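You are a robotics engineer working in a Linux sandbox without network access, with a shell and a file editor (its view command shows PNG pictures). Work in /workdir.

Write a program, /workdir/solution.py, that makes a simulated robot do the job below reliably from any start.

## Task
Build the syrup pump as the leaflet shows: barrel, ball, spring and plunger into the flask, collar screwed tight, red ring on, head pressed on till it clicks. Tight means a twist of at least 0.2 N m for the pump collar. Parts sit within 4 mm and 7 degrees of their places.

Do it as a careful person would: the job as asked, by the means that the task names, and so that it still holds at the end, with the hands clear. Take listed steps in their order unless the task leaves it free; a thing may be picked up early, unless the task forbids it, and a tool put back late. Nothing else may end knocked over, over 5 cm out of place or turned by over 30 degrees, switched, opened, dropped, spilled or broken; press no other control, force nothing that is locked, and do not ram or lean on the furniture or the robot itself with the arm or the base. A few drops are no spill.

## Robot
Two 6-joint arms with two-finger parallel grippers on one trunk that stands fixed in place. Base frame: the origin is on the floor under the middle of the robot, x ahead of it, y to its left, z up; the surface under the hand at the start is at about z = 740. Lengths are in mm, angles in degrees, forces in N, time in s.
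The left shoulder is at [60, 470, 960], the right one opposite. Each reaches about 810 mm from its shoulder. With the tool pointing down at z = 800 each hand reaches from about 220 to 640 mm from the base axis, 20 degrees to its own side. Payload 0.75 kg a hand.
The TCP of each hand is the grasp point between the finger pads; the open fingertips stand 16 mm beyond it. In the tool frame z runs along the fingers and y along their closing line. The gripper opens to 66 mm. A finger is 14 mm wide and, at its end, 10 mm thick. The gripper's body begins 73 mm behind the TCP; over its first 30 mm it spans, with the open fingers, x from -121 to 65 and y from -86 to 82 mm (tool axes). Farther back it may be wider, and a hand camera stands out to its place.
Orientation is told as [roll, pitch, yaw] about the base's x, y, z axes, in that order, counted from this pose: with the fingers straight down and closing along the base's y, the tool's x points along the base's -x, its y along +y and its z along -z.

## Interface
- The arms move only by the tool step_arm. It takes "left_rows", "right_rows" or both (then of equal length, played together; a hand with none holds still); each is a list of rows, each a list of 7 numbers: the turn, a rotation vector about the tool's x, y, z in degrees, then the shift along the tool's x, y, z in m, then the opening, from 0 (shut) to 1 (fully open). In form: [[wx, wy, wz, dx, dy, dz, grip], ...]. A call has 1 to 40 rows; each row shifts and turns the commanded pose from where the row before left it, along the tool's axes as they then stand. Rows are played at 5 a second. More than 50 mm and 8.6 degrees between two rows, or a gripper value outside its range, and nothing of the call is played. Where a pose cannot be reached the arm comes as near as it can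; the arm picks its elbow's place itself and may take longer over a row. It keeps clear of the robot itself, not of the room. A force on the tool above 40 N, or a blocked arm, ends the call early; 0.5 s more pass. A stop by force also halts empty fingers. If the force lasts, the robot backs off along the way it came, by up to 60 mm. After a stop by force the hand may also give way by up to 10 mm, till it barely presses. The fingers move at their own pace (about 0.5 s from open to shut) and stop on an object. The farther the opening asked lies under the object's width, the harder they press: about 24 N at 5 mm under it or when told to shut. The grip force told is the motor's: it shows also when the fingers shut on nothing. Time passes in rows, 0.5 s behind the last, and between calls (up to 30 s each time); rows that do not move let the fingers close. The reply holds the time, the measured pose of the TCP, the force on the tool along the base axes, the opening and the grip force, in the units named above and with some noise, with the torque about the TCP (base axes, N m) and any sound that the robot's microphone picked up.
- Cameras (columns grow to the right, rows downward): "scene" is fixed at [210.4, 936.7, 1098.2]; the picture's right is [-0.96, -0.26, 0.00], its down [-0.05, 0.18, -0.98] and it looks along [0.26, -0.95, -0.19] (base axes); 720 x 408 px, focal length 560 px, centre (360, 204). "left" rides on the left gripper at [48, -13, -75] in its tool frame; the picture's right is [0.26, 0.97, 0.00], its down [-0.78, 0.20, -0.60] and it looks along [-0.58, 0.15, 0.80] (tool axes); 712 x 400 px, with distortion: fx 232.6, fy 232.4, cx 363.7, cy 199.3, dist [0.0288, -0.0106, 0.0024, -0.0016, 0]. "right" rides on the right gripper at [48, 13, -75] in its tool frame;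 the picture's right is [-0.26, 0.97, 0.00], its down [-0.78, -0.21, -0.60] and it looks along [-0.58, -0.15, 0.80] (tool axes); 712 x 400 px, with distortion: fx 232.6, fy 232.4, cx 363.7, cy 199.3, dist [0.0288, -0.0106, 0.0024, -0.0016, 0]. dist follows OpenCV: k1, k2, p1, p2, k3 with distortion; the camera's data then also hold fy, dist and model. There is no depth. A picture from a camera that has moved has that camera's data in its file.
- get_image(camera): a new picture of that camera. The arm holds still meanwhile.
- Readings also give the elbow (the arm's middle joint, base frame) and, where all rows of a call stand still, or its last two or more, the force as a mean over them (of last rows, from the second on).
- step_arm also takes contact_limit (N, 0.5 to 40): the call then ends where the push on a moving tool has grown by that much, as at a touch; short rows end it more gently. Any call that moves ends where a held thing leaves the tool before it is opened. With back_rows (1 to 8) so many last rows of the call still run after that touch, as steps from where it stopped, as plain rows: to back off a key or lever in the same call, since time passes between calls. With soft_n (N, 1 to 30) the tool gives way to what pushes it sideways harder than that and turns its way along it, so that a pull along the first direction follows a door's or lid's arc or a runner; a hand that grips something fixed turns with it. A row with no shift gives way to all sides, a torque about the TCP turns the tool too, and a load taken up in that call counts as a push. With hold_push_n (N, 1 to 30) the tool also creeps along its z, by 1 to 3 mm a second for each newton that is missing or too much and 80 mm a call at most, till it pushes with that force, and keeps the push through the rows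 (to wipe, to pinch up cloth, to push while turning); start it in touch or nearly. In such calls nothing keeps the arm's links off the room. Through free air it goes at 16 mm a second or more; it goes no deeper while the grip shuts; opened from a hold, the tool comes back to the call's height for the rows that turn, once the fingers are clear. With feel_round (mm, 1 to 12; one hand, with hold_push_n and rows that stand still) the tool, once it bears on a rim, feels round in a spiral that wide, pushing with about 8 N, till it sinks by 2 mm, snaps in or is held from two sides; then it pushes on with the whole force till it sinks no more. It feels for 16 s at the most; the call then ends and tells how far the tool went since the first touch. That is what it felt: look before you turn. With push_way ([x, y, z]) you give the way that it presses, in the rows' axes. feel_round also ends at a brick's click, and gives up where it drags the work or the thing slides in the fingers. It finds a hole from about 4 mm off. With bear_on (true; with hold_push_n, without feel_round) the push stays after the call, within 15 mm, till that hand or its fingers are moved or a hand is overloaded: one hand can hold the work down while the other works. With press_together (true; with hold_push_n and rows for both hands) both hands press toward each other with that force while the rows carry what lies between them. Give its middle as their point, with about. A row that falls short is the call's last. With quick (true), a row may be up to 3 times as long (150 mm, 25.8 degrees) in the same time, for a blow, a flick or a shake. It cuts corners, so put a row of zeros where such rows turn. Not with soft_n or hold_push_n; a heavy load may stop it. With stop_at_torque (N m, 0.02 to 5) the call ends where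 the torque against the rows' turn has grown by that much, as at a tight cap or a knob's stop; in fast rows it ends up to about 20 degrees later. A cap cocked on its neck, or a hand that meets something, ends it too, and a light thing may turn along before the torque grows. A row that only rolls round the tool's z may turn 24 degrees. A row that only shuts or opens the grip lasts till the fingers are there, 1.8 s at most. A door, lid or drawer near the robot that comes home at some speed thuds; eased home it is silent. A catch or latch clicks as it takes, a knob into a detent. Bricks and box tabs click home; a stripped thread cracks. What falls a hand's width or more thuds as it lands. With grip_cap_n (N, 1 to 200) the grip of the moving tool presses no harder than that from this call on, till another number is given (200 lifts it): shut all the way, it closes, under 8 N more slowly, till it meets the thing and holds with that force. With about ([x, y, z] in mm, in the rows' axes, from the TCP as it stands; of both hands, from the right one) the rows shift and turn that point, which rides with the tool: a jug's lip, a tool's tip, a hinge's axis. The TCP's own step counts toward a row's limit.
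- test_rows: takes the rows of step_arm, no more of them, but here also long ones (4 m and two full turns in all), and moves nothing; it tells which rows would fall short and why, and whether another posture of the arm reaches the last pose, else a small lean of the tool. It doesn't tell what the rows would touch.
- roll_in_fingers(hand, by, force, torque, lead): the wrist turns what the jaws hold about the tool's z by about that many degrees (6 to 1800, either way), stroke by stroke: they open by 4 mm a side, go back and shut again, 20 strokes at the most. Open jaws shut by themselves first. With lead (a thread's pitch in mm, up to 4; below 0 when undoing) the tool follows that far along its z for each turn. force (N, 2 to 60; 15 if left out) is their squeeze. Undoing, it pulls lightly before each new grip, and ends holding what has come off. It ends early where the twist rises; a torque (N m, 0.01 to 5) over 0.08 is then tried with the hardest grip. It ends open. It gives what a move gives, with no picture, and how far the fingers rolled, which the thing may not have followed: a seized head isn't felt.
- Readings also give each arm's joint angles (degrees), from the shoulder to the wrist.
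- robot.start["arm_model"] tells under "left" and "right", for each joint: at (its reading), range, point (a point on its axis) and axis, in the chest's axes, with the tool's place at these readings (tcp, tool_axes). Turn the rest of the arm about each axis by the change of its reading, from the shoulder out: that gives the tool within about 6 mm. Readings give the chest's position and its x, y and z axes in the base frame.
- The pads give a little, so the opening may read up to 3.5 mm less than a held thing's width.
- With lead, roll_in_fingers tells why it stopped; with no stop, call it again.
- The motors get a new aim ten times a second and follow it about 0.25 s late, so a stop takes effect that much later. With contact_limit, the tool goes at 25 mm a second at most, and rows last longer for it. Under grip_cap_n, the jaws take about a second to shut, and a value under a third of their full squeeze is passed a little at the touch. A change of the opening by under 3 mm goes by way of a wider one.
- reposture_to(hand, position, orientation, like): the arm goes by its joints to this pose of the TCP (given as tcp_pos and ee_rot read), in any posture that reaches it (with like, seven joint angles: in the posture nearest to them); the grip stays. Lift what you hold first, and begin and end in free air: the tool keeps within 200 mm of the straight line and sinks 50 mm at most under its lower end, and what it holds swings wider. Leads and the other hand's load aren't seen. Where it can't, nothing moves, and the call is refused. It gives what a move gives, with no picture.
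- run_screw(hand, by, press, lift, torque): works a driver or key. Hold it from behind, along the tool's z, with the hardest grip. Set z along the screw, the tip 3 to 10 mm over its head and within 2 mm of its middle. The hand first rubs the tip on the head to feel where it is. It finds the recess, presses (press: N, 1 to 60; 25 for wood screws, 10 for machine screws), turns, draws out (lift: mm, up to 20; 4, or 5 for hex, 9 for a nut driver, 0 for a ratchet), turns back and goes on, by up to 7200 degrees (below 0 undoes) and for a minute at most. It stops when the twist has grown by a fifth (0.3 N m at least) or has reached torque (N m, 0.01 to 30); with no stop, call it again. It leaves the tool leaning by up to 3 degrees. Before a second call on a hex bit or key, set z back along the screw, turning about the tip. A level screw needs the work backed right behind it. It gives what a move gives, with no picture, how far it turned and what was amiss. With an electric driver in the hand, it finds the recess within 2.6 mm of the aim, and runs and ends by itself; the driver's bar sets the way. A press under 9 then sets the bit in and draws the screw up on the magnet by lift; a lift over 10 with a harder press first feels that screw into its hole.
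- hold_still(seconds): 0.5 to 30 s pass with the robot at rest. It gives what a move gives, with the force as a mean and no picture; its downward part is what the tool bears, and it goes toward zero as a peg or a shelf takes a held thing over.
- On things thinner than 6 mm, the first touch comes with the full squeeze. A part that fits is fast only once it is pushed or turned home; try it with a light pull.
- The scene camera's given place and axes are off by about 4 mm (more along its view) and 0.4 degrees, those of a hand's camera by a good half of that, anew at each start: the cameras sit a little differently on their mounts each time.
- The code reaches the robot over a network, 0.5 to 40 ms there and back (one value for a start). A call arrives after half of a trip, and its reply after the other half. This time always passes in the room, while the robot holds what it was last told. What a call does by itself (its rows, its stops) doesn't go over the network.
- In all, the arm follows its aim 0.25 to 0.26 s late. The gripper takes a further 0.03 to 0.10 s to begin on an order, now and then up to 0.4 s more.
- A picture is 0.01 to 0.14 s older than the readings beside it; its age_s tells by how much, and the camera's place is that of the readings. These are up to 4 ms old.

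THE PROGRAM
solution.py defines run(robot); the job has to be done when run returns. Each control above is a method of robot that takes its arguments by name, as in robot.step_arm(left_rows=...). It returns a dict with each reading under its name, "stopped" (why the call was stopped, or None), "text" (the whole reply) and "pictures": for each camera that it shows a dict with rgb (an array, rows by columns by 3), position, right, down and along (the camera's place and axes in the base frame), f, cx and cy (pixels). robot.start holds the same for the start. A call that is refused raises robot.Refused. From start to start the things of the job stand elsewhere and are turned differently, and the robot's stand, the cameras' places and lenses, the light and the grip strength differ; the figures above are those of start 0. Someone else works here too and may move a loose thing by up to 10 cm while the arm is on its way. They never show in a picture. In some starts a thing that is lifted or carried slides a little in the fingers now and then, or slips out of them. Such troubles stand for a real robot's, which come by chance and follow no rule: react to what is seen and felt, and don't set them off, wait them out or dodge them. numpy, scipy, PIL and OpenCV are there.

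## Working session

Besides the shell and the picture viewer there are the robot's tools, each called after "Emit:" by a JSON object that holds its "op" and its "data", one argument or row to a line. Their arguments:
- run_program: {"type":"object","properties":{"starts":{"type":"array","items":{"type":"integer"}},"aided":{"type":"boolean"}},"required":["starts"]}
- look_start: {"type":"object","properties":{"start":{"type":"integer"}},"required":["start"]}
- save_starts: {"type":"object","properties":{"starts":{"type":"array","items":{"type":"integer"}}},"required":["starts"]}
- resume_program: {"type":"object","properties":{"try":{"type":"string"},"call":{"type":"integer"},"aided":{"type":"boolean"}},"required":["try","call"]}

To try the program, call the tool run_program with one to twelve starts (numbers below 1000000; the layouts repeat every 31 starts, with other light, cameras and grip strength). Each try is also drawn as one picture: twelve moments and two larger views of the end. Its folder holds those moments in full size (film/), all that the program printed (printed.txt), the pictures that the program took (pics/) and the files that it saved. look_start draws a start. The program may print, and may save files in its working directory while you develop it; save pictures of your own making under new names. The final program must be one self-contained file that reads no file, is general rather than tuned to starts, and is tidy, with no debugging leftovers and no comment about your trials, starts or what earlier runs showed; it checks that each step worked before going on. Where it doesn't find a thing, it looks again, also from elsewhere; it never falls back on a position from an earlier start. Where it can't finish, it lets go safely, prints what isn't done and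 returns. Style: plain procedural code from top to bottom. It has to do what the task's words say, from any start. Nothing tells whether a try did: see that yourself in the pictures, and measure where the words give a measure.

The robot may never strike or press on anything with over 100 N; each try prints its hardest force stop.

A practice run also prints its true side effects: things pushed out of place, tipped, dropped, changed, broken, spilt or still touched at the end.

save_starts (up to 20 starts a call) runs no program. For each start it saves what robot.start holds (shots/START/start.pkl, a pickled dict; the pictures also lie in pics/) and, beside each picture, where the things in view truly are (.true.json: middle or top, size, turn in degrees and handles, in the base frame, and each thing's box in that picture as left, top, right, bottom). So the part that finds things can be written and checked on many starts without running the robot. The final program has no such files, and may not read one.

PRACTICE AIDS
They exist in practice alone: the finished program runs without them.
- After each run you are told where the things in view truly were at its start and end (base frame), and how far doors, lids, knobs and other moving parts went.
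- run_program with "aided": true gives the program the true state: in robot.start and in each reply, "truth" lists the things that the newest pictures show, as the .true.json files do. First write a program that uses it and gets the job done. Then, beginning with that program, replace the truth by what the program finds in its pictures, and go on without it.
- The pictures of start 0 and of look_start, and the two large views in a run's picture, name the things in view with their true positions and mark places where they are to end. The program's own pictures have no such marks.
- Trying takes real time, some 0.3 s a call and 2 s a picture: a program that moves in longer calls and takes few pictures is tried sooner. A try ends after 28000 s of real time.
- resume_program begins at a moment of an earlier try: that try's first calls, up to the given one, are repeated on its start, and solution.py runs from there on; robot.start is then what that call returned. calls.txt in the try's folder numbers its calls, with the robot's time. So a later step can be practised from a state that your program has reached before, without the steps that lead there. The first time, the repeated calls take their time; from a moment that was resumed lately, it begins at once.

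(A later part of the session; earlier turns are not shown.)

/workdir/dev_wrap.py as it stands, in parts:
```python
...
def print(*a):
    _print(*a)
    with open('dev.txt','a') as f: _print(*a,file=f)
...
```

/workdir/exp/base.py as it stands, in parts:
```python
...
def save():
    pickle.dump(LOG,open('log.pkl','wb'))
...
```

View /workdir/tmp/a.png

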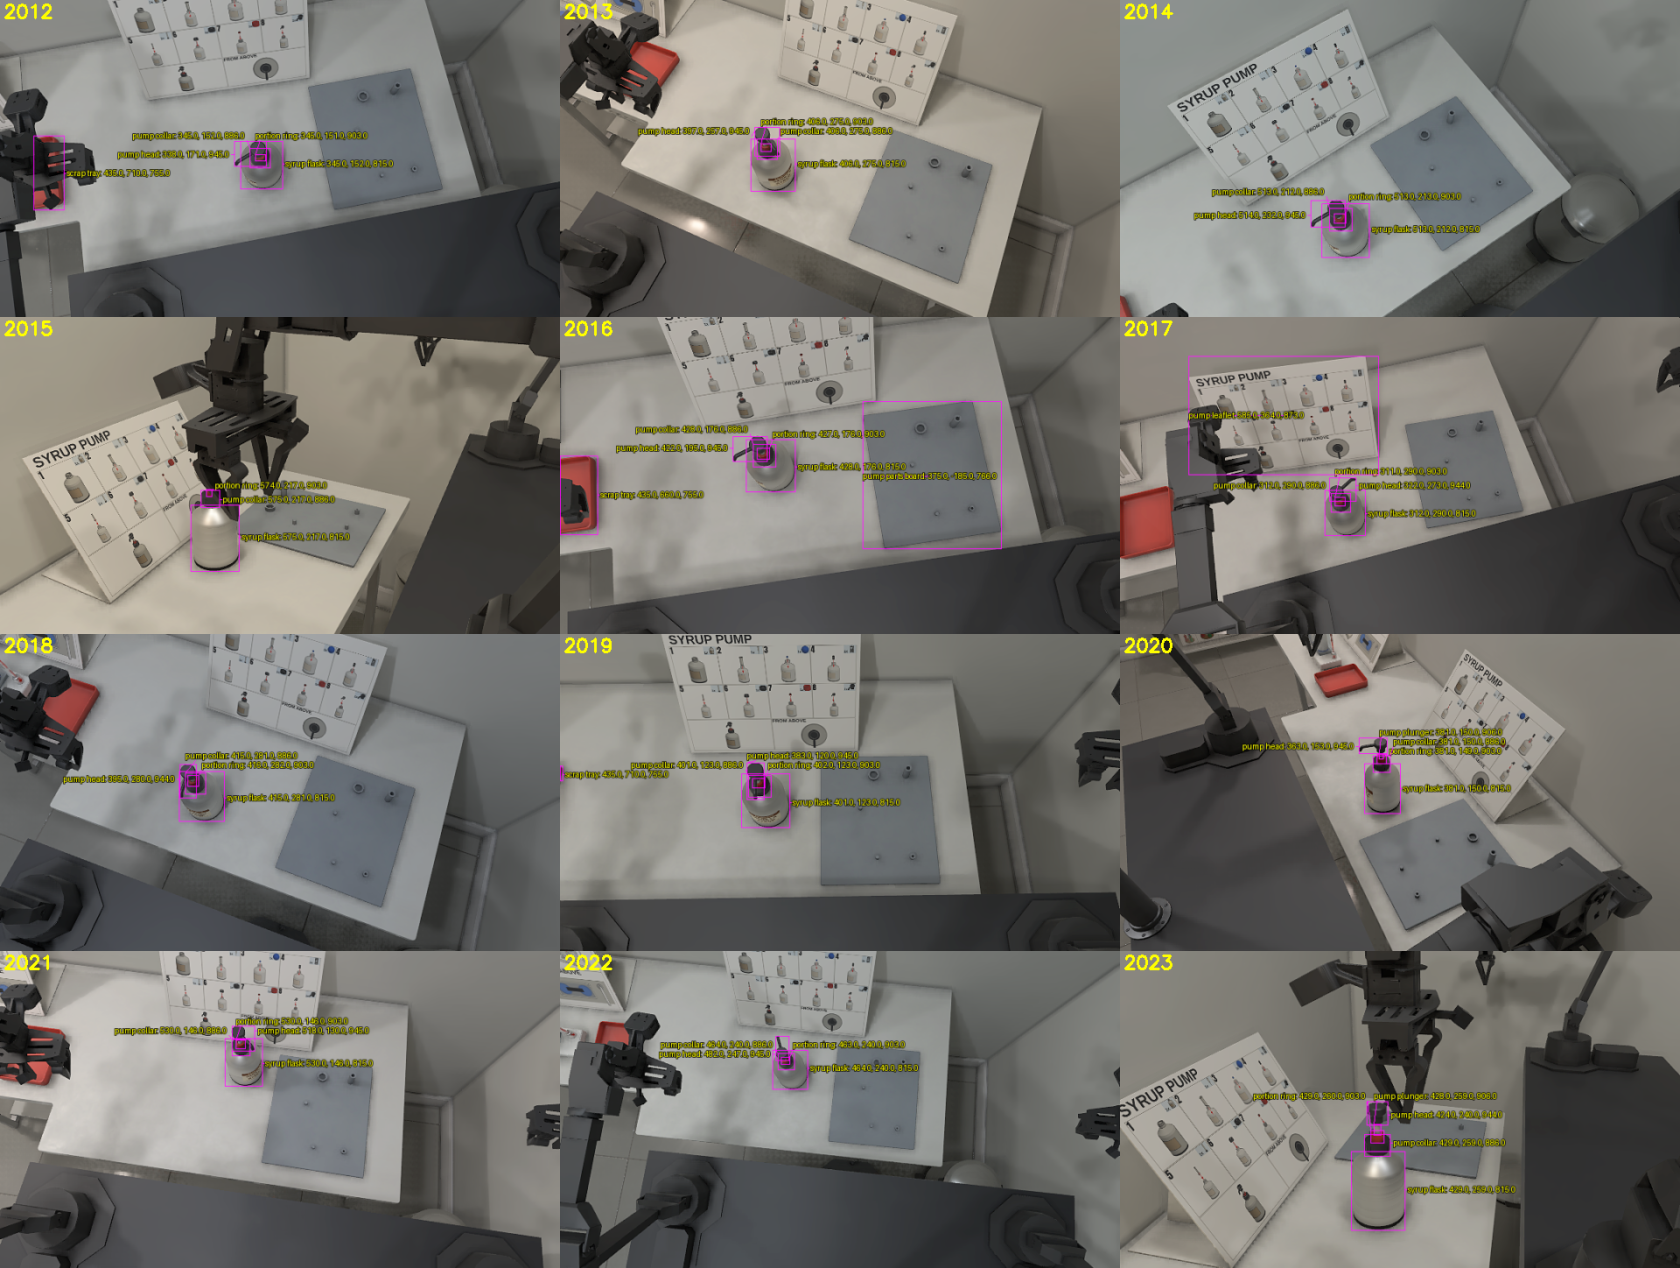

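Emit:
{"op": "run_program", "data": {
  "starts": [2024,2025,2026,2027,2028,2029,2030,2031,2032,2033,2034,2035],
  "aided": false
}}

```text
start 2024: the program ran to its end; ended at 1029 s after 738 calls; force stops 0; side effects: none; picture: runs/064_start2024/film.png
truly, at the start (base frame, mm): syrup flask middle [417.0, 118.0, 815.0], turned 75.0 degrees; pump barrel middle [551.0, -226.0, 760.0], turned 71.0 degrees; valve ball middle [304.0, -323.0, 746.0], turned 121.0 degrees; pump spring middle [409.0, -238.0, 763.0], turned -94.0 degrees; pump plunger middle [580.0, -180.0, 785.0], turned -90.0 degrees; portion ring middle [409.0, 28.0, 746.0], turned 157.0 degrees; pump collar middle [526.0, -102.0, 758.0], turned -80.0 degrees; pump head middle [709.0, -239.0, 754.0], turned 109.0 degrees; pump parts board middle [475.0, -185.0, 766.0], turned -90.0 degrees; pump leaflet middle [751.0, 59.0, 873.0], turned -90.0 degrees
truly, at the end (base frame, mm): syrup flask middle [417.0, 118.0, 815.0], turned 73.0 degrees; pump plunger middle [418.0, 118.0, 906.0], turned 175.0 degrees; portion ring middle [417.0, 118.0, 903.0], turned 177.0 degrees; pump collar middle [417.0, 118.0, 886.0], turned -31.0 degrees; pump head middle [437.0, 112.0, 944.0], turned 73.0 degrees; scrap tray middle [535.0, 660.0, 755.0], turned -90.0 degrees
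the barrel is in place
the ball is in place
the spring is in place
the plunger is in place
the collar is in place
the ring is in place
the head is in place

start 2025: the program ran to its end; ended at 845 s after 649 calls; force stops 0; side effects: none; picture: runs/064_start2025/film.png
truly, at the start (base frame, mm): syrup flask middle [373.0, 272.0, 815.0], turned -18.0 degrees; pump barrel middle [430.0, -15.0, 760.0], turned 78.0 degrees; valve ball middle [366.0, -56.0, 754.0], turned 39.0 degrees; pump spring middle [247.0, -148.0, 747.0], turned 96.0 degrees; pump plunger middle [533.0, -30.0, 785.0], turned -87.0 degrees; portion ring middle [497.0, 270.0, 746.0], turned -132.0 degrees; pump collar middle [374.0, -185.0, 756.0], turned -56.0 degrees; pump head middle [537.0, 83.0, 762.0], turned 37.0 degrees; pump parts board middle [429.0, -40.0, 766.0], turned -87.0 degrees
truly, at the end (base frame, mm): syrup flask middle [369.0, 271.0, 815.0], turned -24.0 degrees; pump plunger middle [368.0, 271.0, 906.0], turned -146.0 degrees; portion ring middle [368.0, 271.0, 903.0], turned 131.0 degrees; pump collar middle [369.0, 271.0, 886.0], turned -144.0 degrees; pump head middle [361.0, 253.0, 945.0], turned -22.0 degrees
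the left arm was stopped on its way: it fell short
the barrel is in place
the ball is in place
the spring is in place
the plunger is in place
the collar is in place
the ring is not where it was
the ring is in place
the head is in place

start 2026: the program ran to its end; ended at 895 s after 665 calls; force stops 0; side effects: none; picture: runs/064_start2026/film.png
truly, at the start (base frame, mm): syrup flask middle [506.0, 152.0, 815.0], turned -11.0 degrees; pump barrel middle [481.0, 36.0, 754.0], turned -178.0 degrees; valve ball middle [271.0, -186.0, 754.0], turned -90.0 degrees; pump spring middle [338.0, -72.0, 763.0], turned 108.0 degrees; pump plunger middle [530.0, -130.0, 785.0], turned -90.0 degrees; portion ring middle [397.0, 120.0, 746.0], turned 60.0 degrees; pump collar middle [444.0, -32.0, 758.0], turned 25.0 degrees; pump head middle [630.0, -178.0, 754.0], turned 154.0 degrees; pump parts board middle [425.0, -135.0, 766.0], turned -90.0 degrees; pump leaflet middle [706.0, 174.0, 873.0], turned -89.0 degrees
truly, at the end (base frame, mm): syrup flask middle [506.0, 152.0, 815.0], turned -11.0 degrees; pump plunger middle [506.0, 152.0, 906.0], turned 75.0 degrees; portion ring middle [505.0, 152.0, 903.0], turned 148.0 degrees; pump collar middle [506.0, 152.0, 886.0], turned 39.0 degrees; pump head middle [502.0, 132.0, 944.0], turned -11.0 degrees; scrap tray middle [485.0, 710.0, 755.0], turned -90.0 degrees
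the barrel is in place
the ball is in place
the spring is in place
the plunger is in place
the collar is in place
the ring is in place
the head is in place

start 2027: the program ran to its end; ended at 781 s after 584 calls; force stops 0; side effects: none; picture: runs/064_start2027/film.png
truly, at the start (base frame, mm): syrup flask middle [495.0, 290.0, 815.0], turned -40.0 degrees; pump barrel middle [339.0, -79.0, 760.0], turned 80.0 degrees; valve ball middle [450.0, -65.0, 754.0], turned -36.0 degrees; pump spring middle [322.0, -134.0, 763.0], turned 176.0 degrees; pump plunger middle [513.0, -32.0, 785.0], turned -90.0 degrees; portion ring middle [352.0, 285.0, 746.0], turned -25.0 degrees; pump collar middle [449.0, -183.0, 755.0], turned 90.0 degrees; pump head middle [371.0, 20.0, 762.0], turned 59.0 degrees; pump parts board middle [408.0, -36.0, 766.0], turned -90.0 degrees; pump leaflet middle [693.0, 256.0, 873.0], turned -93.0 degrees
truly, at the end (base frame, mm): syrup flask middle [495.0, 290.0, 815.0], turned -41.0 degrees; pump plunger middle [495.0, 291.0, 906.0], turned 158.0 degrees; portion ring middle [494.0, 291.0, 903.0], turned -8.0 degrees; pump collar middle [495.0, 290.0, 886.0], turned -40.0 degrees; pump head middle [482.0, 276.0, 945.0], turned -41.0 degrees
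the barrel is in place
the ball is in place
the spring is in place
the plunger is in place
the collar is in place
the ring is in place
the head is in place

start 2028: the program ran to its end; ended at 830 s after 621 calls; force stops 0; side effects: none; picture: runs/064_start2028/film.png
truly, at the start (base frame, mm): syrup flask middle [351.0, 191.0, 815.0], turned 98.0 degrees; pump barrel middle [508.0, 83.0, 752.0], turned -135.0 degrees; valve ball middle [381.0, -123.0, 754.0], turned -63.0 degrees; pump spring middle [459.0, -25.0, 763.0], turned -12.0 degrees; pump plunger middle [480.0, -80.0, 785.0], turned -90.0 degrees; portion ring middle [436.0, 138.0, 746.0], turned -73.0 degrees; pump collar middle [325.0, -171.0, 758.0], turned 26.0 degrees; pump head middle [551.0, -228.0, 754.0], turned 113.0 degrees; pump parts board middle [375.0, -85.0, 766.0], turned -90.0 degrees
truly, at the end (base frame, mm): syrup flask middle [351.0, 192.0, 815.0], turned 98.0 degrees; pump plunger middle [350.0, 193.0, 906.0], turned -163.0 degrees; portion ring middle [350.0, 192.0, 903.0], turned -120.0 degrees; pump collar middle [351.0, 192.0, 886.0], turned 48.0 degrees; pump head middle [370.0, 197.0, 945.0], turned 99.0 degrees
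the barrel is in place
the ball is in place
the spring is in place
the plunger is in place
the collar is in place
the ring is in place
the head is in place

start 2029: the program ran to its end; ended at 844 s after 641 calls; force stops 0; side effects: none; picture: runs/064_start2029/film.png
truly, at the start (base frame, mm): syrup flask middle [421.0, 276.0, 815.0], turned -176.0 degrees; pump barrel middle [644.0, -171.0, 752.0], turned -13.0 degrees; valve ball middle [294.0, -133.0, 754.0], turned 21.0 degrees; pump spring middle [318.0, -186.0, 747.0], turned 180.0 degrees; pump plunger middle [530.0, -30.0, 785.0], turned -90.0 degrees; portion ring middle [384.0, 63.0, 754.0], turned -105.0 degrees; pump collar middle [518.0, 172.0, 750.0], turned -16.0 degrees; pump head middle [520.0, -201.0, 754.0], turned 27.0 degrees; pump parts board middle [425.0, -35.0, 766.0], turned -90.0 degrees; pump leaflet middle [703.0, 244.0, 873.0], turned -91.0 degrees
truly, at the end (base frame, mm): syrup flask middle [421.0, 276.0, 815.0], turned -177.0 degrees; pump plunger middle [421.0, 276.0, 906.0], turned 54.0 degrees; portion ring middle [420.0, 276.0, 903.0], turned -77.0 degrees; pump collar middle [421.0, 276.0, 886.0], turned -9.0 degrees; pump head middle [420.0, 296.0, 945.0], turned -177.0 degrees
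the barrel is in place
the ball is in place
the spring is in place
the plunger is in place
the collar is in place
the ring is in place
the head is in place

start 2030: the program ran to its end; ended at 857 s after 645 calls; force stops 0; side effects: none; picture: runs/064_start2030/film.png
truly, at the start (base frame, mm): syrup flask middle [382.0, 230.0, 815.0], turned 87.0 degrees; pump barrel middle [535.0, 44.0, 760.0], turned -137.0 degrees; valve ball middle [396.0, 53.0, 754.0], turned 51.0 degrees; pump spring middle [349.0, -133.0, 763.0], turned -109.0 degrees; pump plunger middle [530.0, -30.0, 785.0], turned -90.0 degrees; portion ring middle [477.0, 172.0, 746.0], turned -158.0 degrees; pump collar middle [482.0, -137.0, 758.0], turned -16.0 degrees; pump head middle [619.0, -51.0, 754.0], turned -108.0 degrees; pump parts board middle [425.0, -35.0, 766.0], turned -90.0 degrees
truly, at the end (base frame, mm): syrup flask middle [381.0, 230.0, 815.0], turned 86.0 degrees; pump plunger middle [381.0, 230.0, 906.0], turned -13.0 degrees; portion ring middle [381.0, 230.0, 903.0], turned 166.0 degrees; pump collar middle [381.0, 230.0, 886.0], turned -44.0 degrees; pump head middle [401.0, 228.0, 944.0], turned 86.0 degrees
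the barrel is in place
the ball is in place
the spring is in place
the plunger is in place
the collar is not where it was
the collar is in place
the ring is in place
the head is in place

start 2031: the program ran to its end; ended at 865 s after 673 calls; force stops 0; side effects: none; picture: runs/064_start2031/film.png
truly, at the start (base frame, mm): syrup flask middle [403.0, 142.0, 815.0], turned -151.0 degrees; pump barrel middle [559.0, -286.0, 752.0], turned 150.0 degrees; valve ball middle [359.0, -107.0, 754.0], turned -61.0 degrees; pump spring middle [414.0, -177.0, 763.0], turned 38.0 degrees; pump plunger middle [480.0, -180.0, 785.0], turned -90.0 degrees; portion ring middle [301.0, -68.0, 754.0], turned 51.0 degrees; pump collar middle [311.0, -180.0, 758.0], turned -34.0 degrees; pump head middle [471.0, -7.0, 754.0], turned 82.0 degrees; pump parts board middle [375.0, -185.0, 766.0], turned -90.0 degrees; pump leaflet middle [668.0, 75.0, 873.0], turned -90.0 degrees
truly, at the end (base frame, mm): syrup flask middle [402.0, 143.0, 815.0], turned -151.0 degrees; pump plunger middle [402.0, 143.0, 906.0], turned 67.0 degrees; portion ring middle [402.0, 142.0, 903.0], turned 67.0 degrees; pump collar middle [402.0, 143.0, 886.0], turned -46.0 degrees; pump head middle [391.0, 160.0, 945.0], turned -148.0 degrees; pump parts board middle [375.0, -185.0, 766.0], turned -90.0 degrees
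the barrel is in place
the ball is in place
the spring is in place
the plunger is in place
the collar is in place
the ring is in place
the head is in place

start 2032: the program ran to its end; ended at 866 s after 647 calls; force stops 0; side effects: none; picture: runs/064_start2032/film.png
truly, at the start (base frame, mm): syrup flask middle [434.0, 287.0, 815.0], turned -47.0 degrees; pump barrel middle [442.0, -216.0, 752.0], turned -104.0 degrees; valve ball middle [282.0, -33.0, 754.0], turned -117.0 degrees; pump spring middle [323.0, -192.0, 747.0], turned -11.0 degrees; pump plunger middle [530.0, -30.0, 785.0], turned -90.0 degrees; portion ring middle [362.0, 175.0, 746.0], turned -132.0 degrees; pump collar middle [553.0, 252.0, 750.0], turned -155.0 degrees; pump head middle [467.0, -37.0, 762.0], turned -36.0 degrees; pump parts board middle [425.0, -35.0, 766.0], turned -90.0 degrees; pump leaflet middle [719.0, 221.0, 873.0], turned -90.0 degrees
truly, at the end (base frame, mm): syrup flask middle [434.0, 287.0, 815.0], turned -48.0 degrees; pump plunger middle [433.0, 287.0, 906.0], turned -138.0 degrees; portion ring middle [433.0, 287.0, 903.0], turned -90.0 degrees; pump collar middle [434.0, 287.0, 886.0], turned -141.0 degrees; pump head middle [419.0, 273.0, 945.0], turned -47.0 degrees
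the barrel is in place
the ball is in place
the spring is not where it was
the spring is in place
the plunger is in place
the collar is in place
the ring is in place
the head is in place

start 2033: the program ran to its end; ended at 1031 s after 757 calls; force stops 0; side effects: none; picture: runs/064_start2033/film.png
truly, at the start (base frame, mm): syrup flask middle [466.0, 270.0, 815.0], turned 148.0 degrees; pump barrel middle [481.0, 24.0, 760.0], turned -5.0 degrees; valve ball middle [524.0, -197.0, 754.0], turned -38.0 degrees; pump spring middle [373.0, -131.0, 763.0], turned -50.0 degrees; pump plunger middle [530.0, -80.0, 785.0], turned -90.0 degrees; portion ring middle [454.0, 168.0, 746.0], turned -2.0 degrees; pump collar middle [472.0, -99.0, 758.0], turned -99.0 degrees; pump head middle [472.0, -281.0, 754.0], turned 107.0 degrees; pump parts board middle [425.0, -85.0, 766.0], turned -90.0 degrees
truly, at the end (base frame, mm): syrup flask middle [464.0, 270.0, 815.0], turned 146.0 degrees; pump plunger middle [464.0, 271.0, 906.0], turned -114.0 degrees; portion ring middle [463.0, 270.0, 903.0], turned 28.0 degrees; pump collar middle [464.0, 270.0, 886.0], turned -71.0 degrees; pump head middle [476.0, 287.0, 944.0], turned 146.0 degrees
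the barrel is in place
the ball is in place
the spring is in place
the plunger is in place
the collar is in place
the ring is in place
the fingers missed the head
the fingers missed the head
the fingers missed the head
the head is in place

start 2034: the program ran to its end; ended at 1087 s after 784 calls; force stops 0; side effects: none; picture: runs/064_start2034/film.png
truly, at the start (base frame, mm): syrup flask middle [404.0, 99.0, 815.0], turned 3.0 degrees; pump barrel middle [477.0, -53.0, 760.0], turned 70.0 degrees; valve ball middle [370.0, -193.0, 754.0], turned 81.0 degrees; pump spring middle [305.0, -353.0, 755.0], turned 38.0 degrees; pump plunger middle [480.0, -180.0, 785.0], turned -90.0 degrees; portion ring middle [307.0, 91.0, 746.0], turned -116.0 degrees; pump collar middle [307.0, -6.0, 750.0], turned 99.0 degrees; pump head middle [367.0, -259.0, 762.0], turned 94.0 degrees; pump parts board middle [375.0, -185.0, 766.0], turned -90.0 degrees; pump leaflet middle [661.0, 54.0, 873.0], turned -91.0 degrees
truly, at the end (base frame, mm): syrup flask middle [403.0, 99.0, 815.0], turned 2.0 degrees; pump plunger middle [404.0, 99.0, 906.0], turned -99.0 degrees; portion ring middle [404.0, 99.0, 903.0], turned -24.0 degrees; pump collar middle [403.0, 99.0, 886.0], turned 118.0 degrees; pump head middle [405.0, 79.0, 944.0], turned 1.0 degrees; pump parts board middle [375.0, -185.0, 766.0], turned -90.0 degrees
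the barrel is in place
the ball is in place
the spring is in place
the plunger is in place
the collar is in place
the ring is in place
the head is not where it was
the fingers missed the head
the head is in place

start 2035: the program ran to its end; ended at 955 s after 715 calls; force stops 0; side effects: none; picture: runs/064_start2035/film.png
truly, at the start (base frame, mm): syrup flask middle [357.0, 158.0, 815.0], turned -34.0 degrees; pump barrel middle [477.0, -185.0, 760.0], turned 16.0 degrees; valve ball middle [458.0, -308.0, 746.0], turned 66.0 degrees; pump spring middle [302.0, -264.0, 763.0], turned 122.0 degrees; pump plunger middle [530.0, -130.0, 785.0], turned -90.0 degrees; portion ring middle [455.0, 92.0, 746.0], turned -49.0 degrees; pump collar middle [623.0, -123.0, 750.0], turned 83.0 degrees; pump head middle [515.0, -52.0, 762.0], turned -121.0 degrees; pump parts board middle [425.0, -135.0, 766.0], turned -90.0 degrees; pump leaflet middle [699.0, 135.0, 873.0], turned -90.0 degrees
truly, at the end (base frame, mm): syrup flask middle [356.0, 158.0, 815.0], turned -34.0 degrees; pump plunger middle [356.0, 158.0, 906.0], turned 27.0 degrees; portion ring middle [355.0, 159.0, 903.0], turned -89.0 degrees; pump collar middle [356.0, 158.0, 886.0], turned -175.0 degrees; pump head middle [345.0, 142.0, 945.0], turned -34.0 degrees
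the barrel is in place
the ball is in place
the spring is in place
the plunger is in place
the collar is in place
the ring is in place
the head is in place
```

```bash
cd /workdir && md5sum solution.py tmp/final_B.py && wc -l solution.py && python -c "import ast;ast.parse(open('solution.py').read());print('parses')" && grep -nE "open\(|truth|pickle|imwrite|\.save\(" solution.py | head; ls; ls -d */064* 2>/dev/null | head -20
```

```text
a74db5cc628ae88f794a2e572b839802  solution.py
a74db5cc628ae88f794a2e572b839802  tmp/final_B.py
2521 solution.py
parses
__pycache__
build.sh
dev_wrap.py
devlib.py
exp
final.sh
mont.py
pics
py
runs
sheet.py
shots
solution.py
src
start0
tmp
runs/064_start2024
runs/064_start2025
runs/064_start2026
runs/064_start2027
runs/064_start2028
runs/064_start2029
runs/064_start2030
runs/064_start2031
runs/064_start2032
runs/064_start2033
runs/064_start2034
runs/064_start2035
```

```bash
cd /workdir && ls runs/064_start2033 runs/064_start2033/film; for d in runs/063_* runs/064_*; do echo "== $d"; tail -n 3 $d/printed.txt | cut -c1-220; done
```

```text
runs/064_start2033:
calls.txt
film
film.png
pics
printed.txt
solution.py

runs/064_start2033/film:
00_0s.png
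01_35s.png
02_63s.png
03_129s.png
04_192s.png
05_251s.png
06_352s.png
07_437s.png
08_600s.png
09_823s.png
10_915s.png
11_1031s.png
== runs/063_start2012
the collar is in place
the ring is in place
the head is in place
== runs/063_start2013
the ring is in place
the head is not where it was
the head is in place
== runs/063_start2014
the collar is in place
the ring is in place
the head is in place
== runs/063_start2015
the collar is in place
the ring is in place
the head is in place
== runs/063_start2016
the ring is not where it was
the ring is in place
the head is in place
== runs/063_start2017
the collar is in place
the ring is in place
the head is in place
== runs/063_start2018
the collar is in place
the ring is in place
the head is in place
== runs/063_start2019
the collar is in place
the ring is in place
the head is in place
== runs/063_start2020
the collar is in place
the ring is in place
the head is in place
== runs/063_start2021
the collar is in place
the ring is in place
the head is in place
== runs/063_start2022
the collar is in place
the ring is in place
the head is in place
== runs/063_start2023
the collar is in place
the ring is in place
the head is in place
== runs/064_start2024
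the collar is in place
the ring is in place
the head is in place
== runs/064_start2025
the ring is not where it was
the ring is in place
the head is in place
== runs/064_start2026
the collar is in place
the ring is in place
the head is in place
== runs/064_start2027
the collar is in place
the ring is in place
the head is in place
== runs/064_start2028
the collar is in place
the ring is in place
the head is in place
== runs/064_start2029
the collar is in place
the ring is in place
the head is in place
== runs/064_start2030
the collar is in place
the ring is in place
the head is in place
== runs/064_start2031
the collar is in place
the ring is in place
the head is in place
== runs/064_start2032
the collar is in place
the ring is in place
the head is in place
== runs/064_start2033
the fingers missed the head
the fingers missed the head
the head is in place
== runs/064_start2034
the head is not where it was
the fingers missed the head
the head is in place
== runs/064_start2035
the collar is in place
the ring is in place
the head is in place
```

```bash
cd /workdir && python - <<'E'
from PIL import Image, ImageDraw
import glob
ds=sorted(glob.glob('runs/064_*'))
ims=[]
for d in ds:
    f=sorted(glob.glob(d+'/film/*.png'))[-1]
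    im=Image.open(f).convert('RGB'); print(d,f,im.size)
    im=im.resize((640,int(640*im.size[1]/im.size[0])))
    ImageDraw.Draw(im).text((5,5),d[-4:],fill=(255,255,0))
    ims.append(im)
w,h=ims[0].size
S=Image.new('RGB',(3*w,4*h))
for i,im in enumerate(ims): S.paste(im,((i%3)*w,(i//3)*h))
S.save('tmp/ends_064.png')
E
grep -hvE "is in place" runs/063_*/printed.txt runs/064_*/printed.txt | sort | uniq -c
```

```text
runs/064_start2024 runs/064_start2024/film/11_1029s.png (640, 400)
runs/064_start2025 runs/064_start2025/film/11_845s.png (640, 400)
runs/064_start2026 runs/064_start2026/film/11_895s.png (640, 400)
runs/064_start2027 runs/064_start2027/film/11_781s.png (640, 400)
runs/064_start2028 runs/064_start2028/film/11_830s.png (640, 400)
runs/064_start2029 runs/064_start2029/film/11_844s.png (640, 400)
runs/064_start2030 runs/064_start2030/film/11_857s.png (640, 400)
runs/064_start2031 runs/064_start2031/film/11_865s.png (640, 400)
runs/064_start2032 runs/064_start2032/film/11_866s.png (640, 400)
runs/064_start2033 runs/064_start2033/film/11_1031s.png (640, 400)
runs/064_start2034 runs/064_start2034/film/11_1087s.png (640, 400)
runs/064_start2035 runs/064_start2035/film/11_955s.png (640, 400)
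      1 the barrel has slipped out of the fingers
      1 the collar is not where it was
      4 the fingers missed the head
      2 the head is not where it was
      1 the left arm was stopped on its way: it fell short
      1 the right hand is empty
      2 the ring is not where it was
      1 the spring is not where it was
```

View /workdir/tmp/ends_064.png

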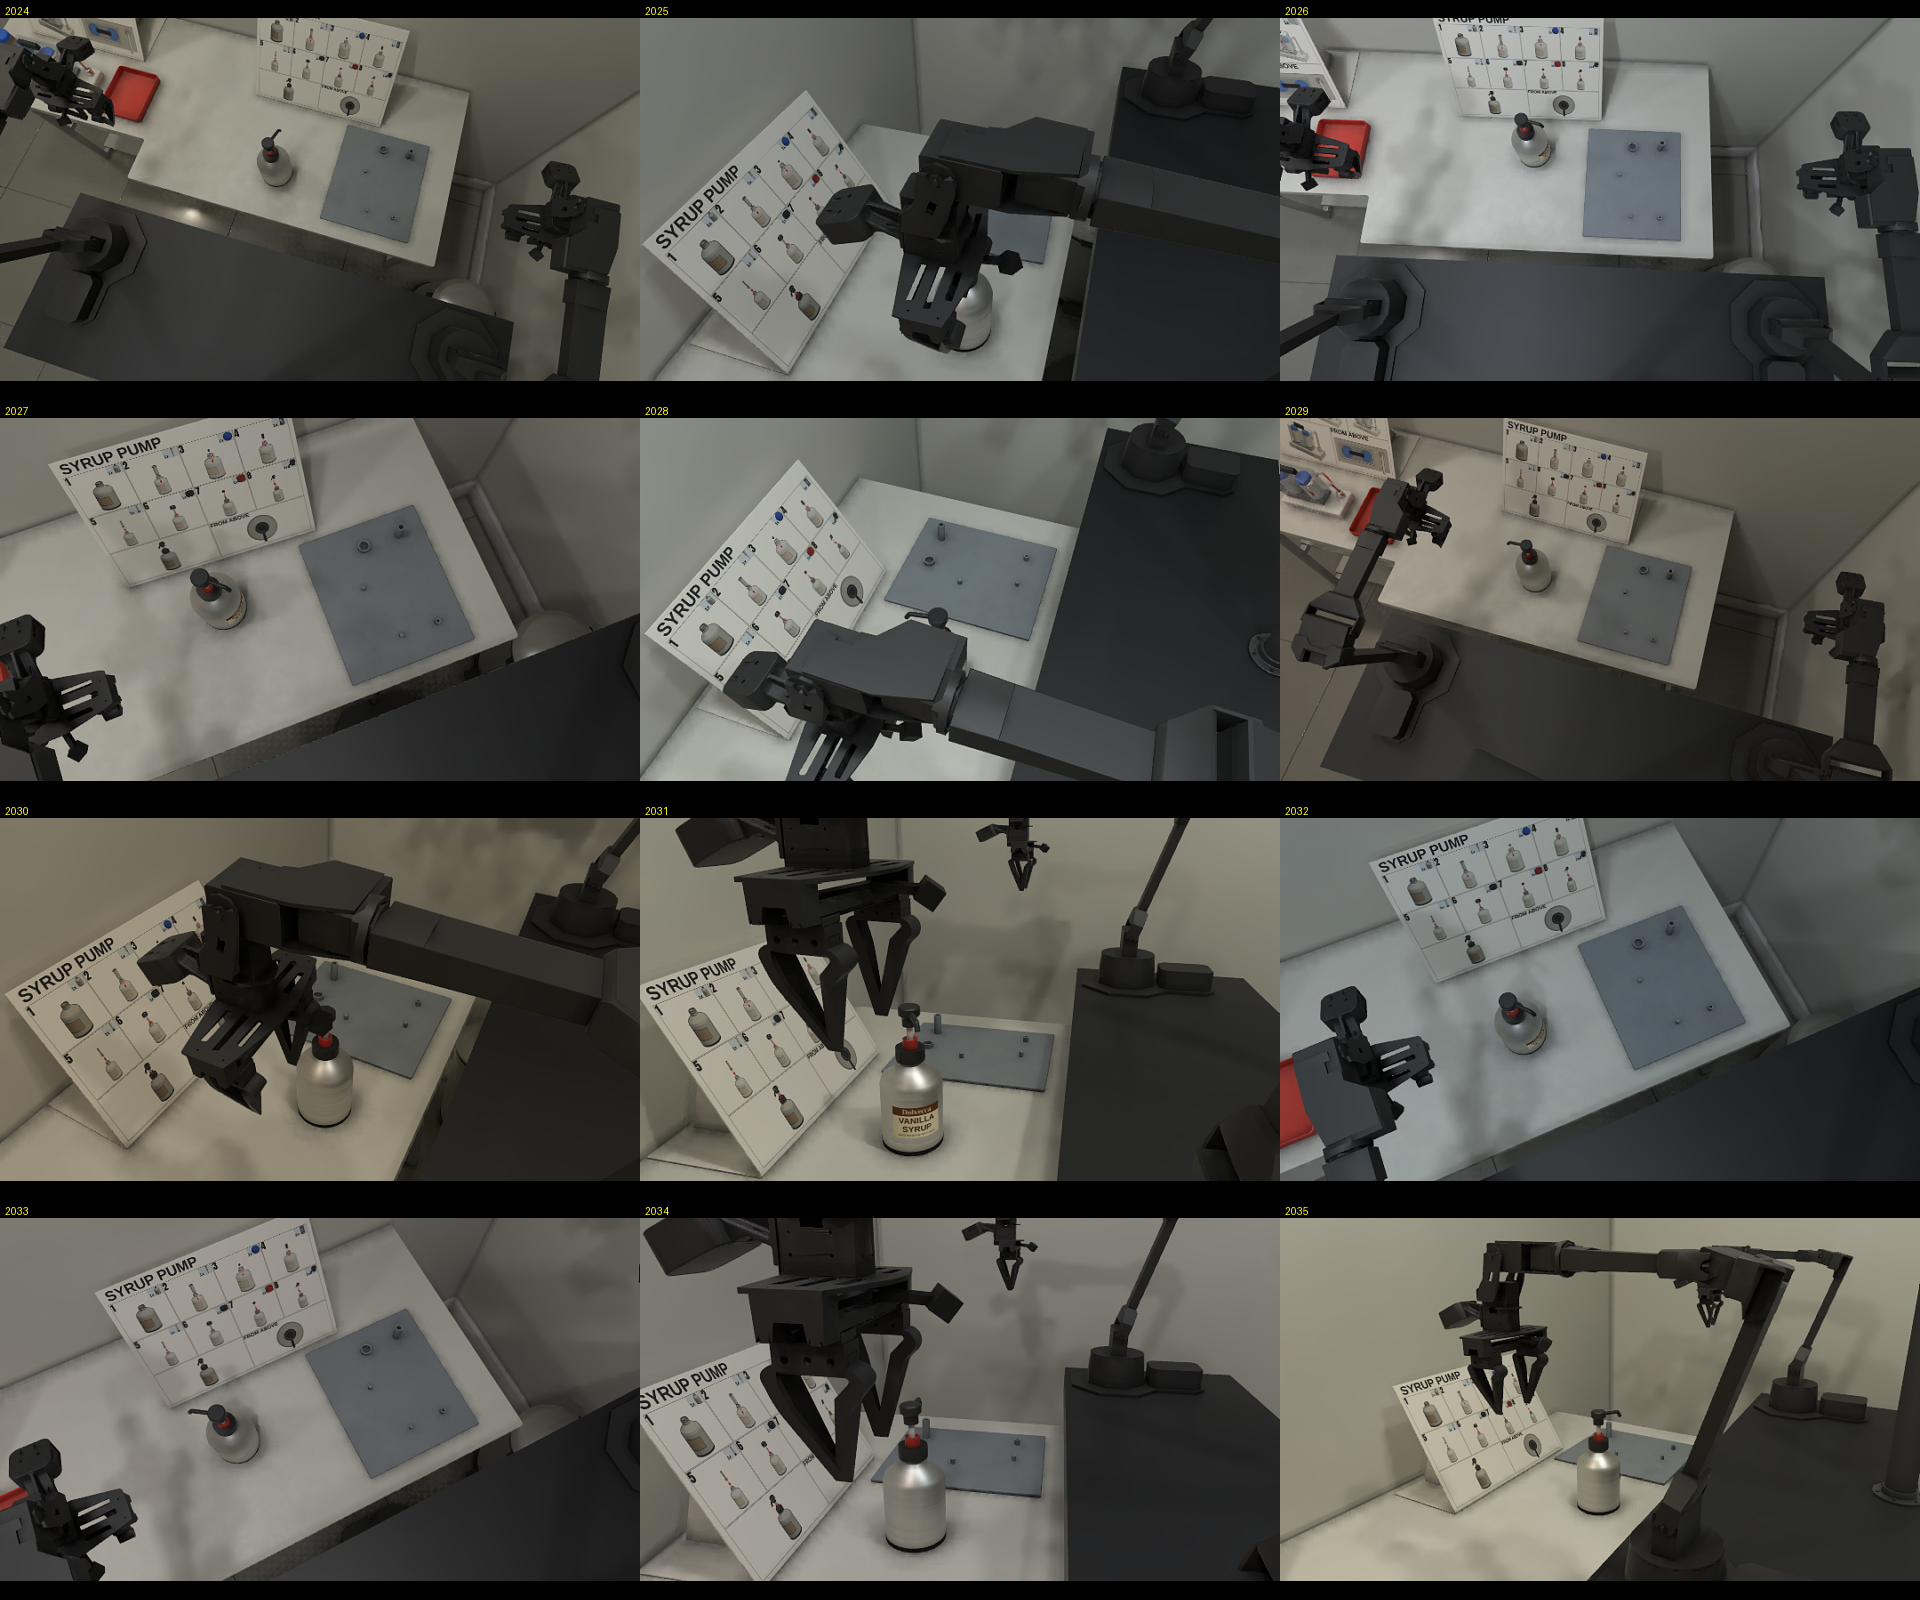

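View /workdir/runs/064_start2033/film.png

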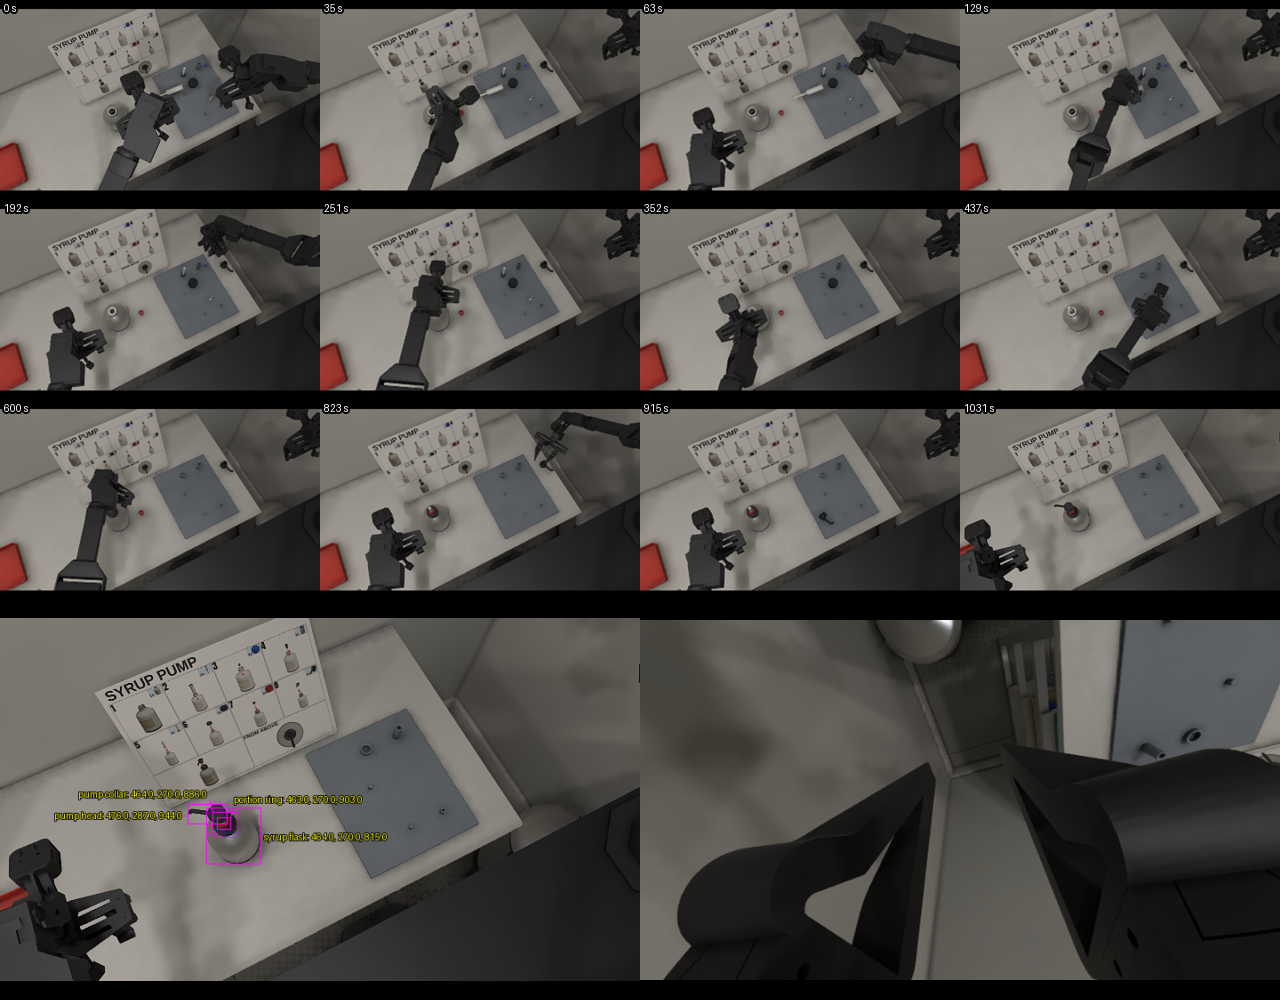

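```bash
cd /workdir && for f in $(grep -lE "right hand is empty|slipped|missed" runs/063_*/printed.txt runs/064_*/printed.txt); do echo "== $f"; cat $f; done; grep -n -B12 -A6 "hand is empty" solution.py
```

```text
== runs/063_start2019/printed.txt
the right hand is empty
the barrel has slipped out of the fingers
the barrel is in place
the ball is in place
the spring is in place
the plunger is in place
the collar is in place
the ring is in place
the head is in place
== runs/064_start2033/printed.txt
the barrel is in place
the ball is in place
the spring is in place
the plunger is in place
the collar is in place
the ring is in place
the fingers missed the head
the fingers missed the head
the fingers missed the head
the head is in place
== runs/064_start2034/printed.txt
the barrel is in place
the ball is in place
the spring is in place
the plunger is in place
the collar is in place
the ring is in place
the head is not where it was
the fingers missed the head
the head is in place
1883-    if gap_to(pump_solids(), carry(pose, SURFACE[name][::20]), 0, 50) < 50:
1884-        score, shift = best_shift(views, pump_solids(), shifts_within((6, 6, 0), 1), 2, toll=0.005)
1885-        if score > LIKELY:
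1886-            shift_thing("flask", shift)
1887-    return moved(things[name], (middle_of(name, pose) - middle_of(name, things[name])) * [1, 1, name != "spring"])
1888-
1889-
1890-def sight_load(hand, views, swung=False):
1891-    """Fits the held part's pose in the hand to these views, if swung whichever way it points. Returns its likeness."""
1892-    arm = STATE[hand]
1893-    name, (height, width) = arm["holds"], arm["pinch"]
1894-    if not grips(hand, width):
1895:        raise Trouble(f"the {hand} hand is empty")
1896-    own = [{**{key: view[key] for key in ("hand", "rgb", "width", "lens")}, "pose": camera_in_tool(hand), "load": [],
1897-            "white": table_colour(view)} for view in views]
1898-    start, slack, spread = arm["in_hand"], (10, 0, 10), [1.5, 0.7, 1.5, 1, 3, 1]
1899-    leans = range(-180, 180, 6) if swung else range(-54, 55, 3)
1900-    spins = range(0, 360, 20) if swung and name == "head" else [0]
1901-    if name == "ball":
```

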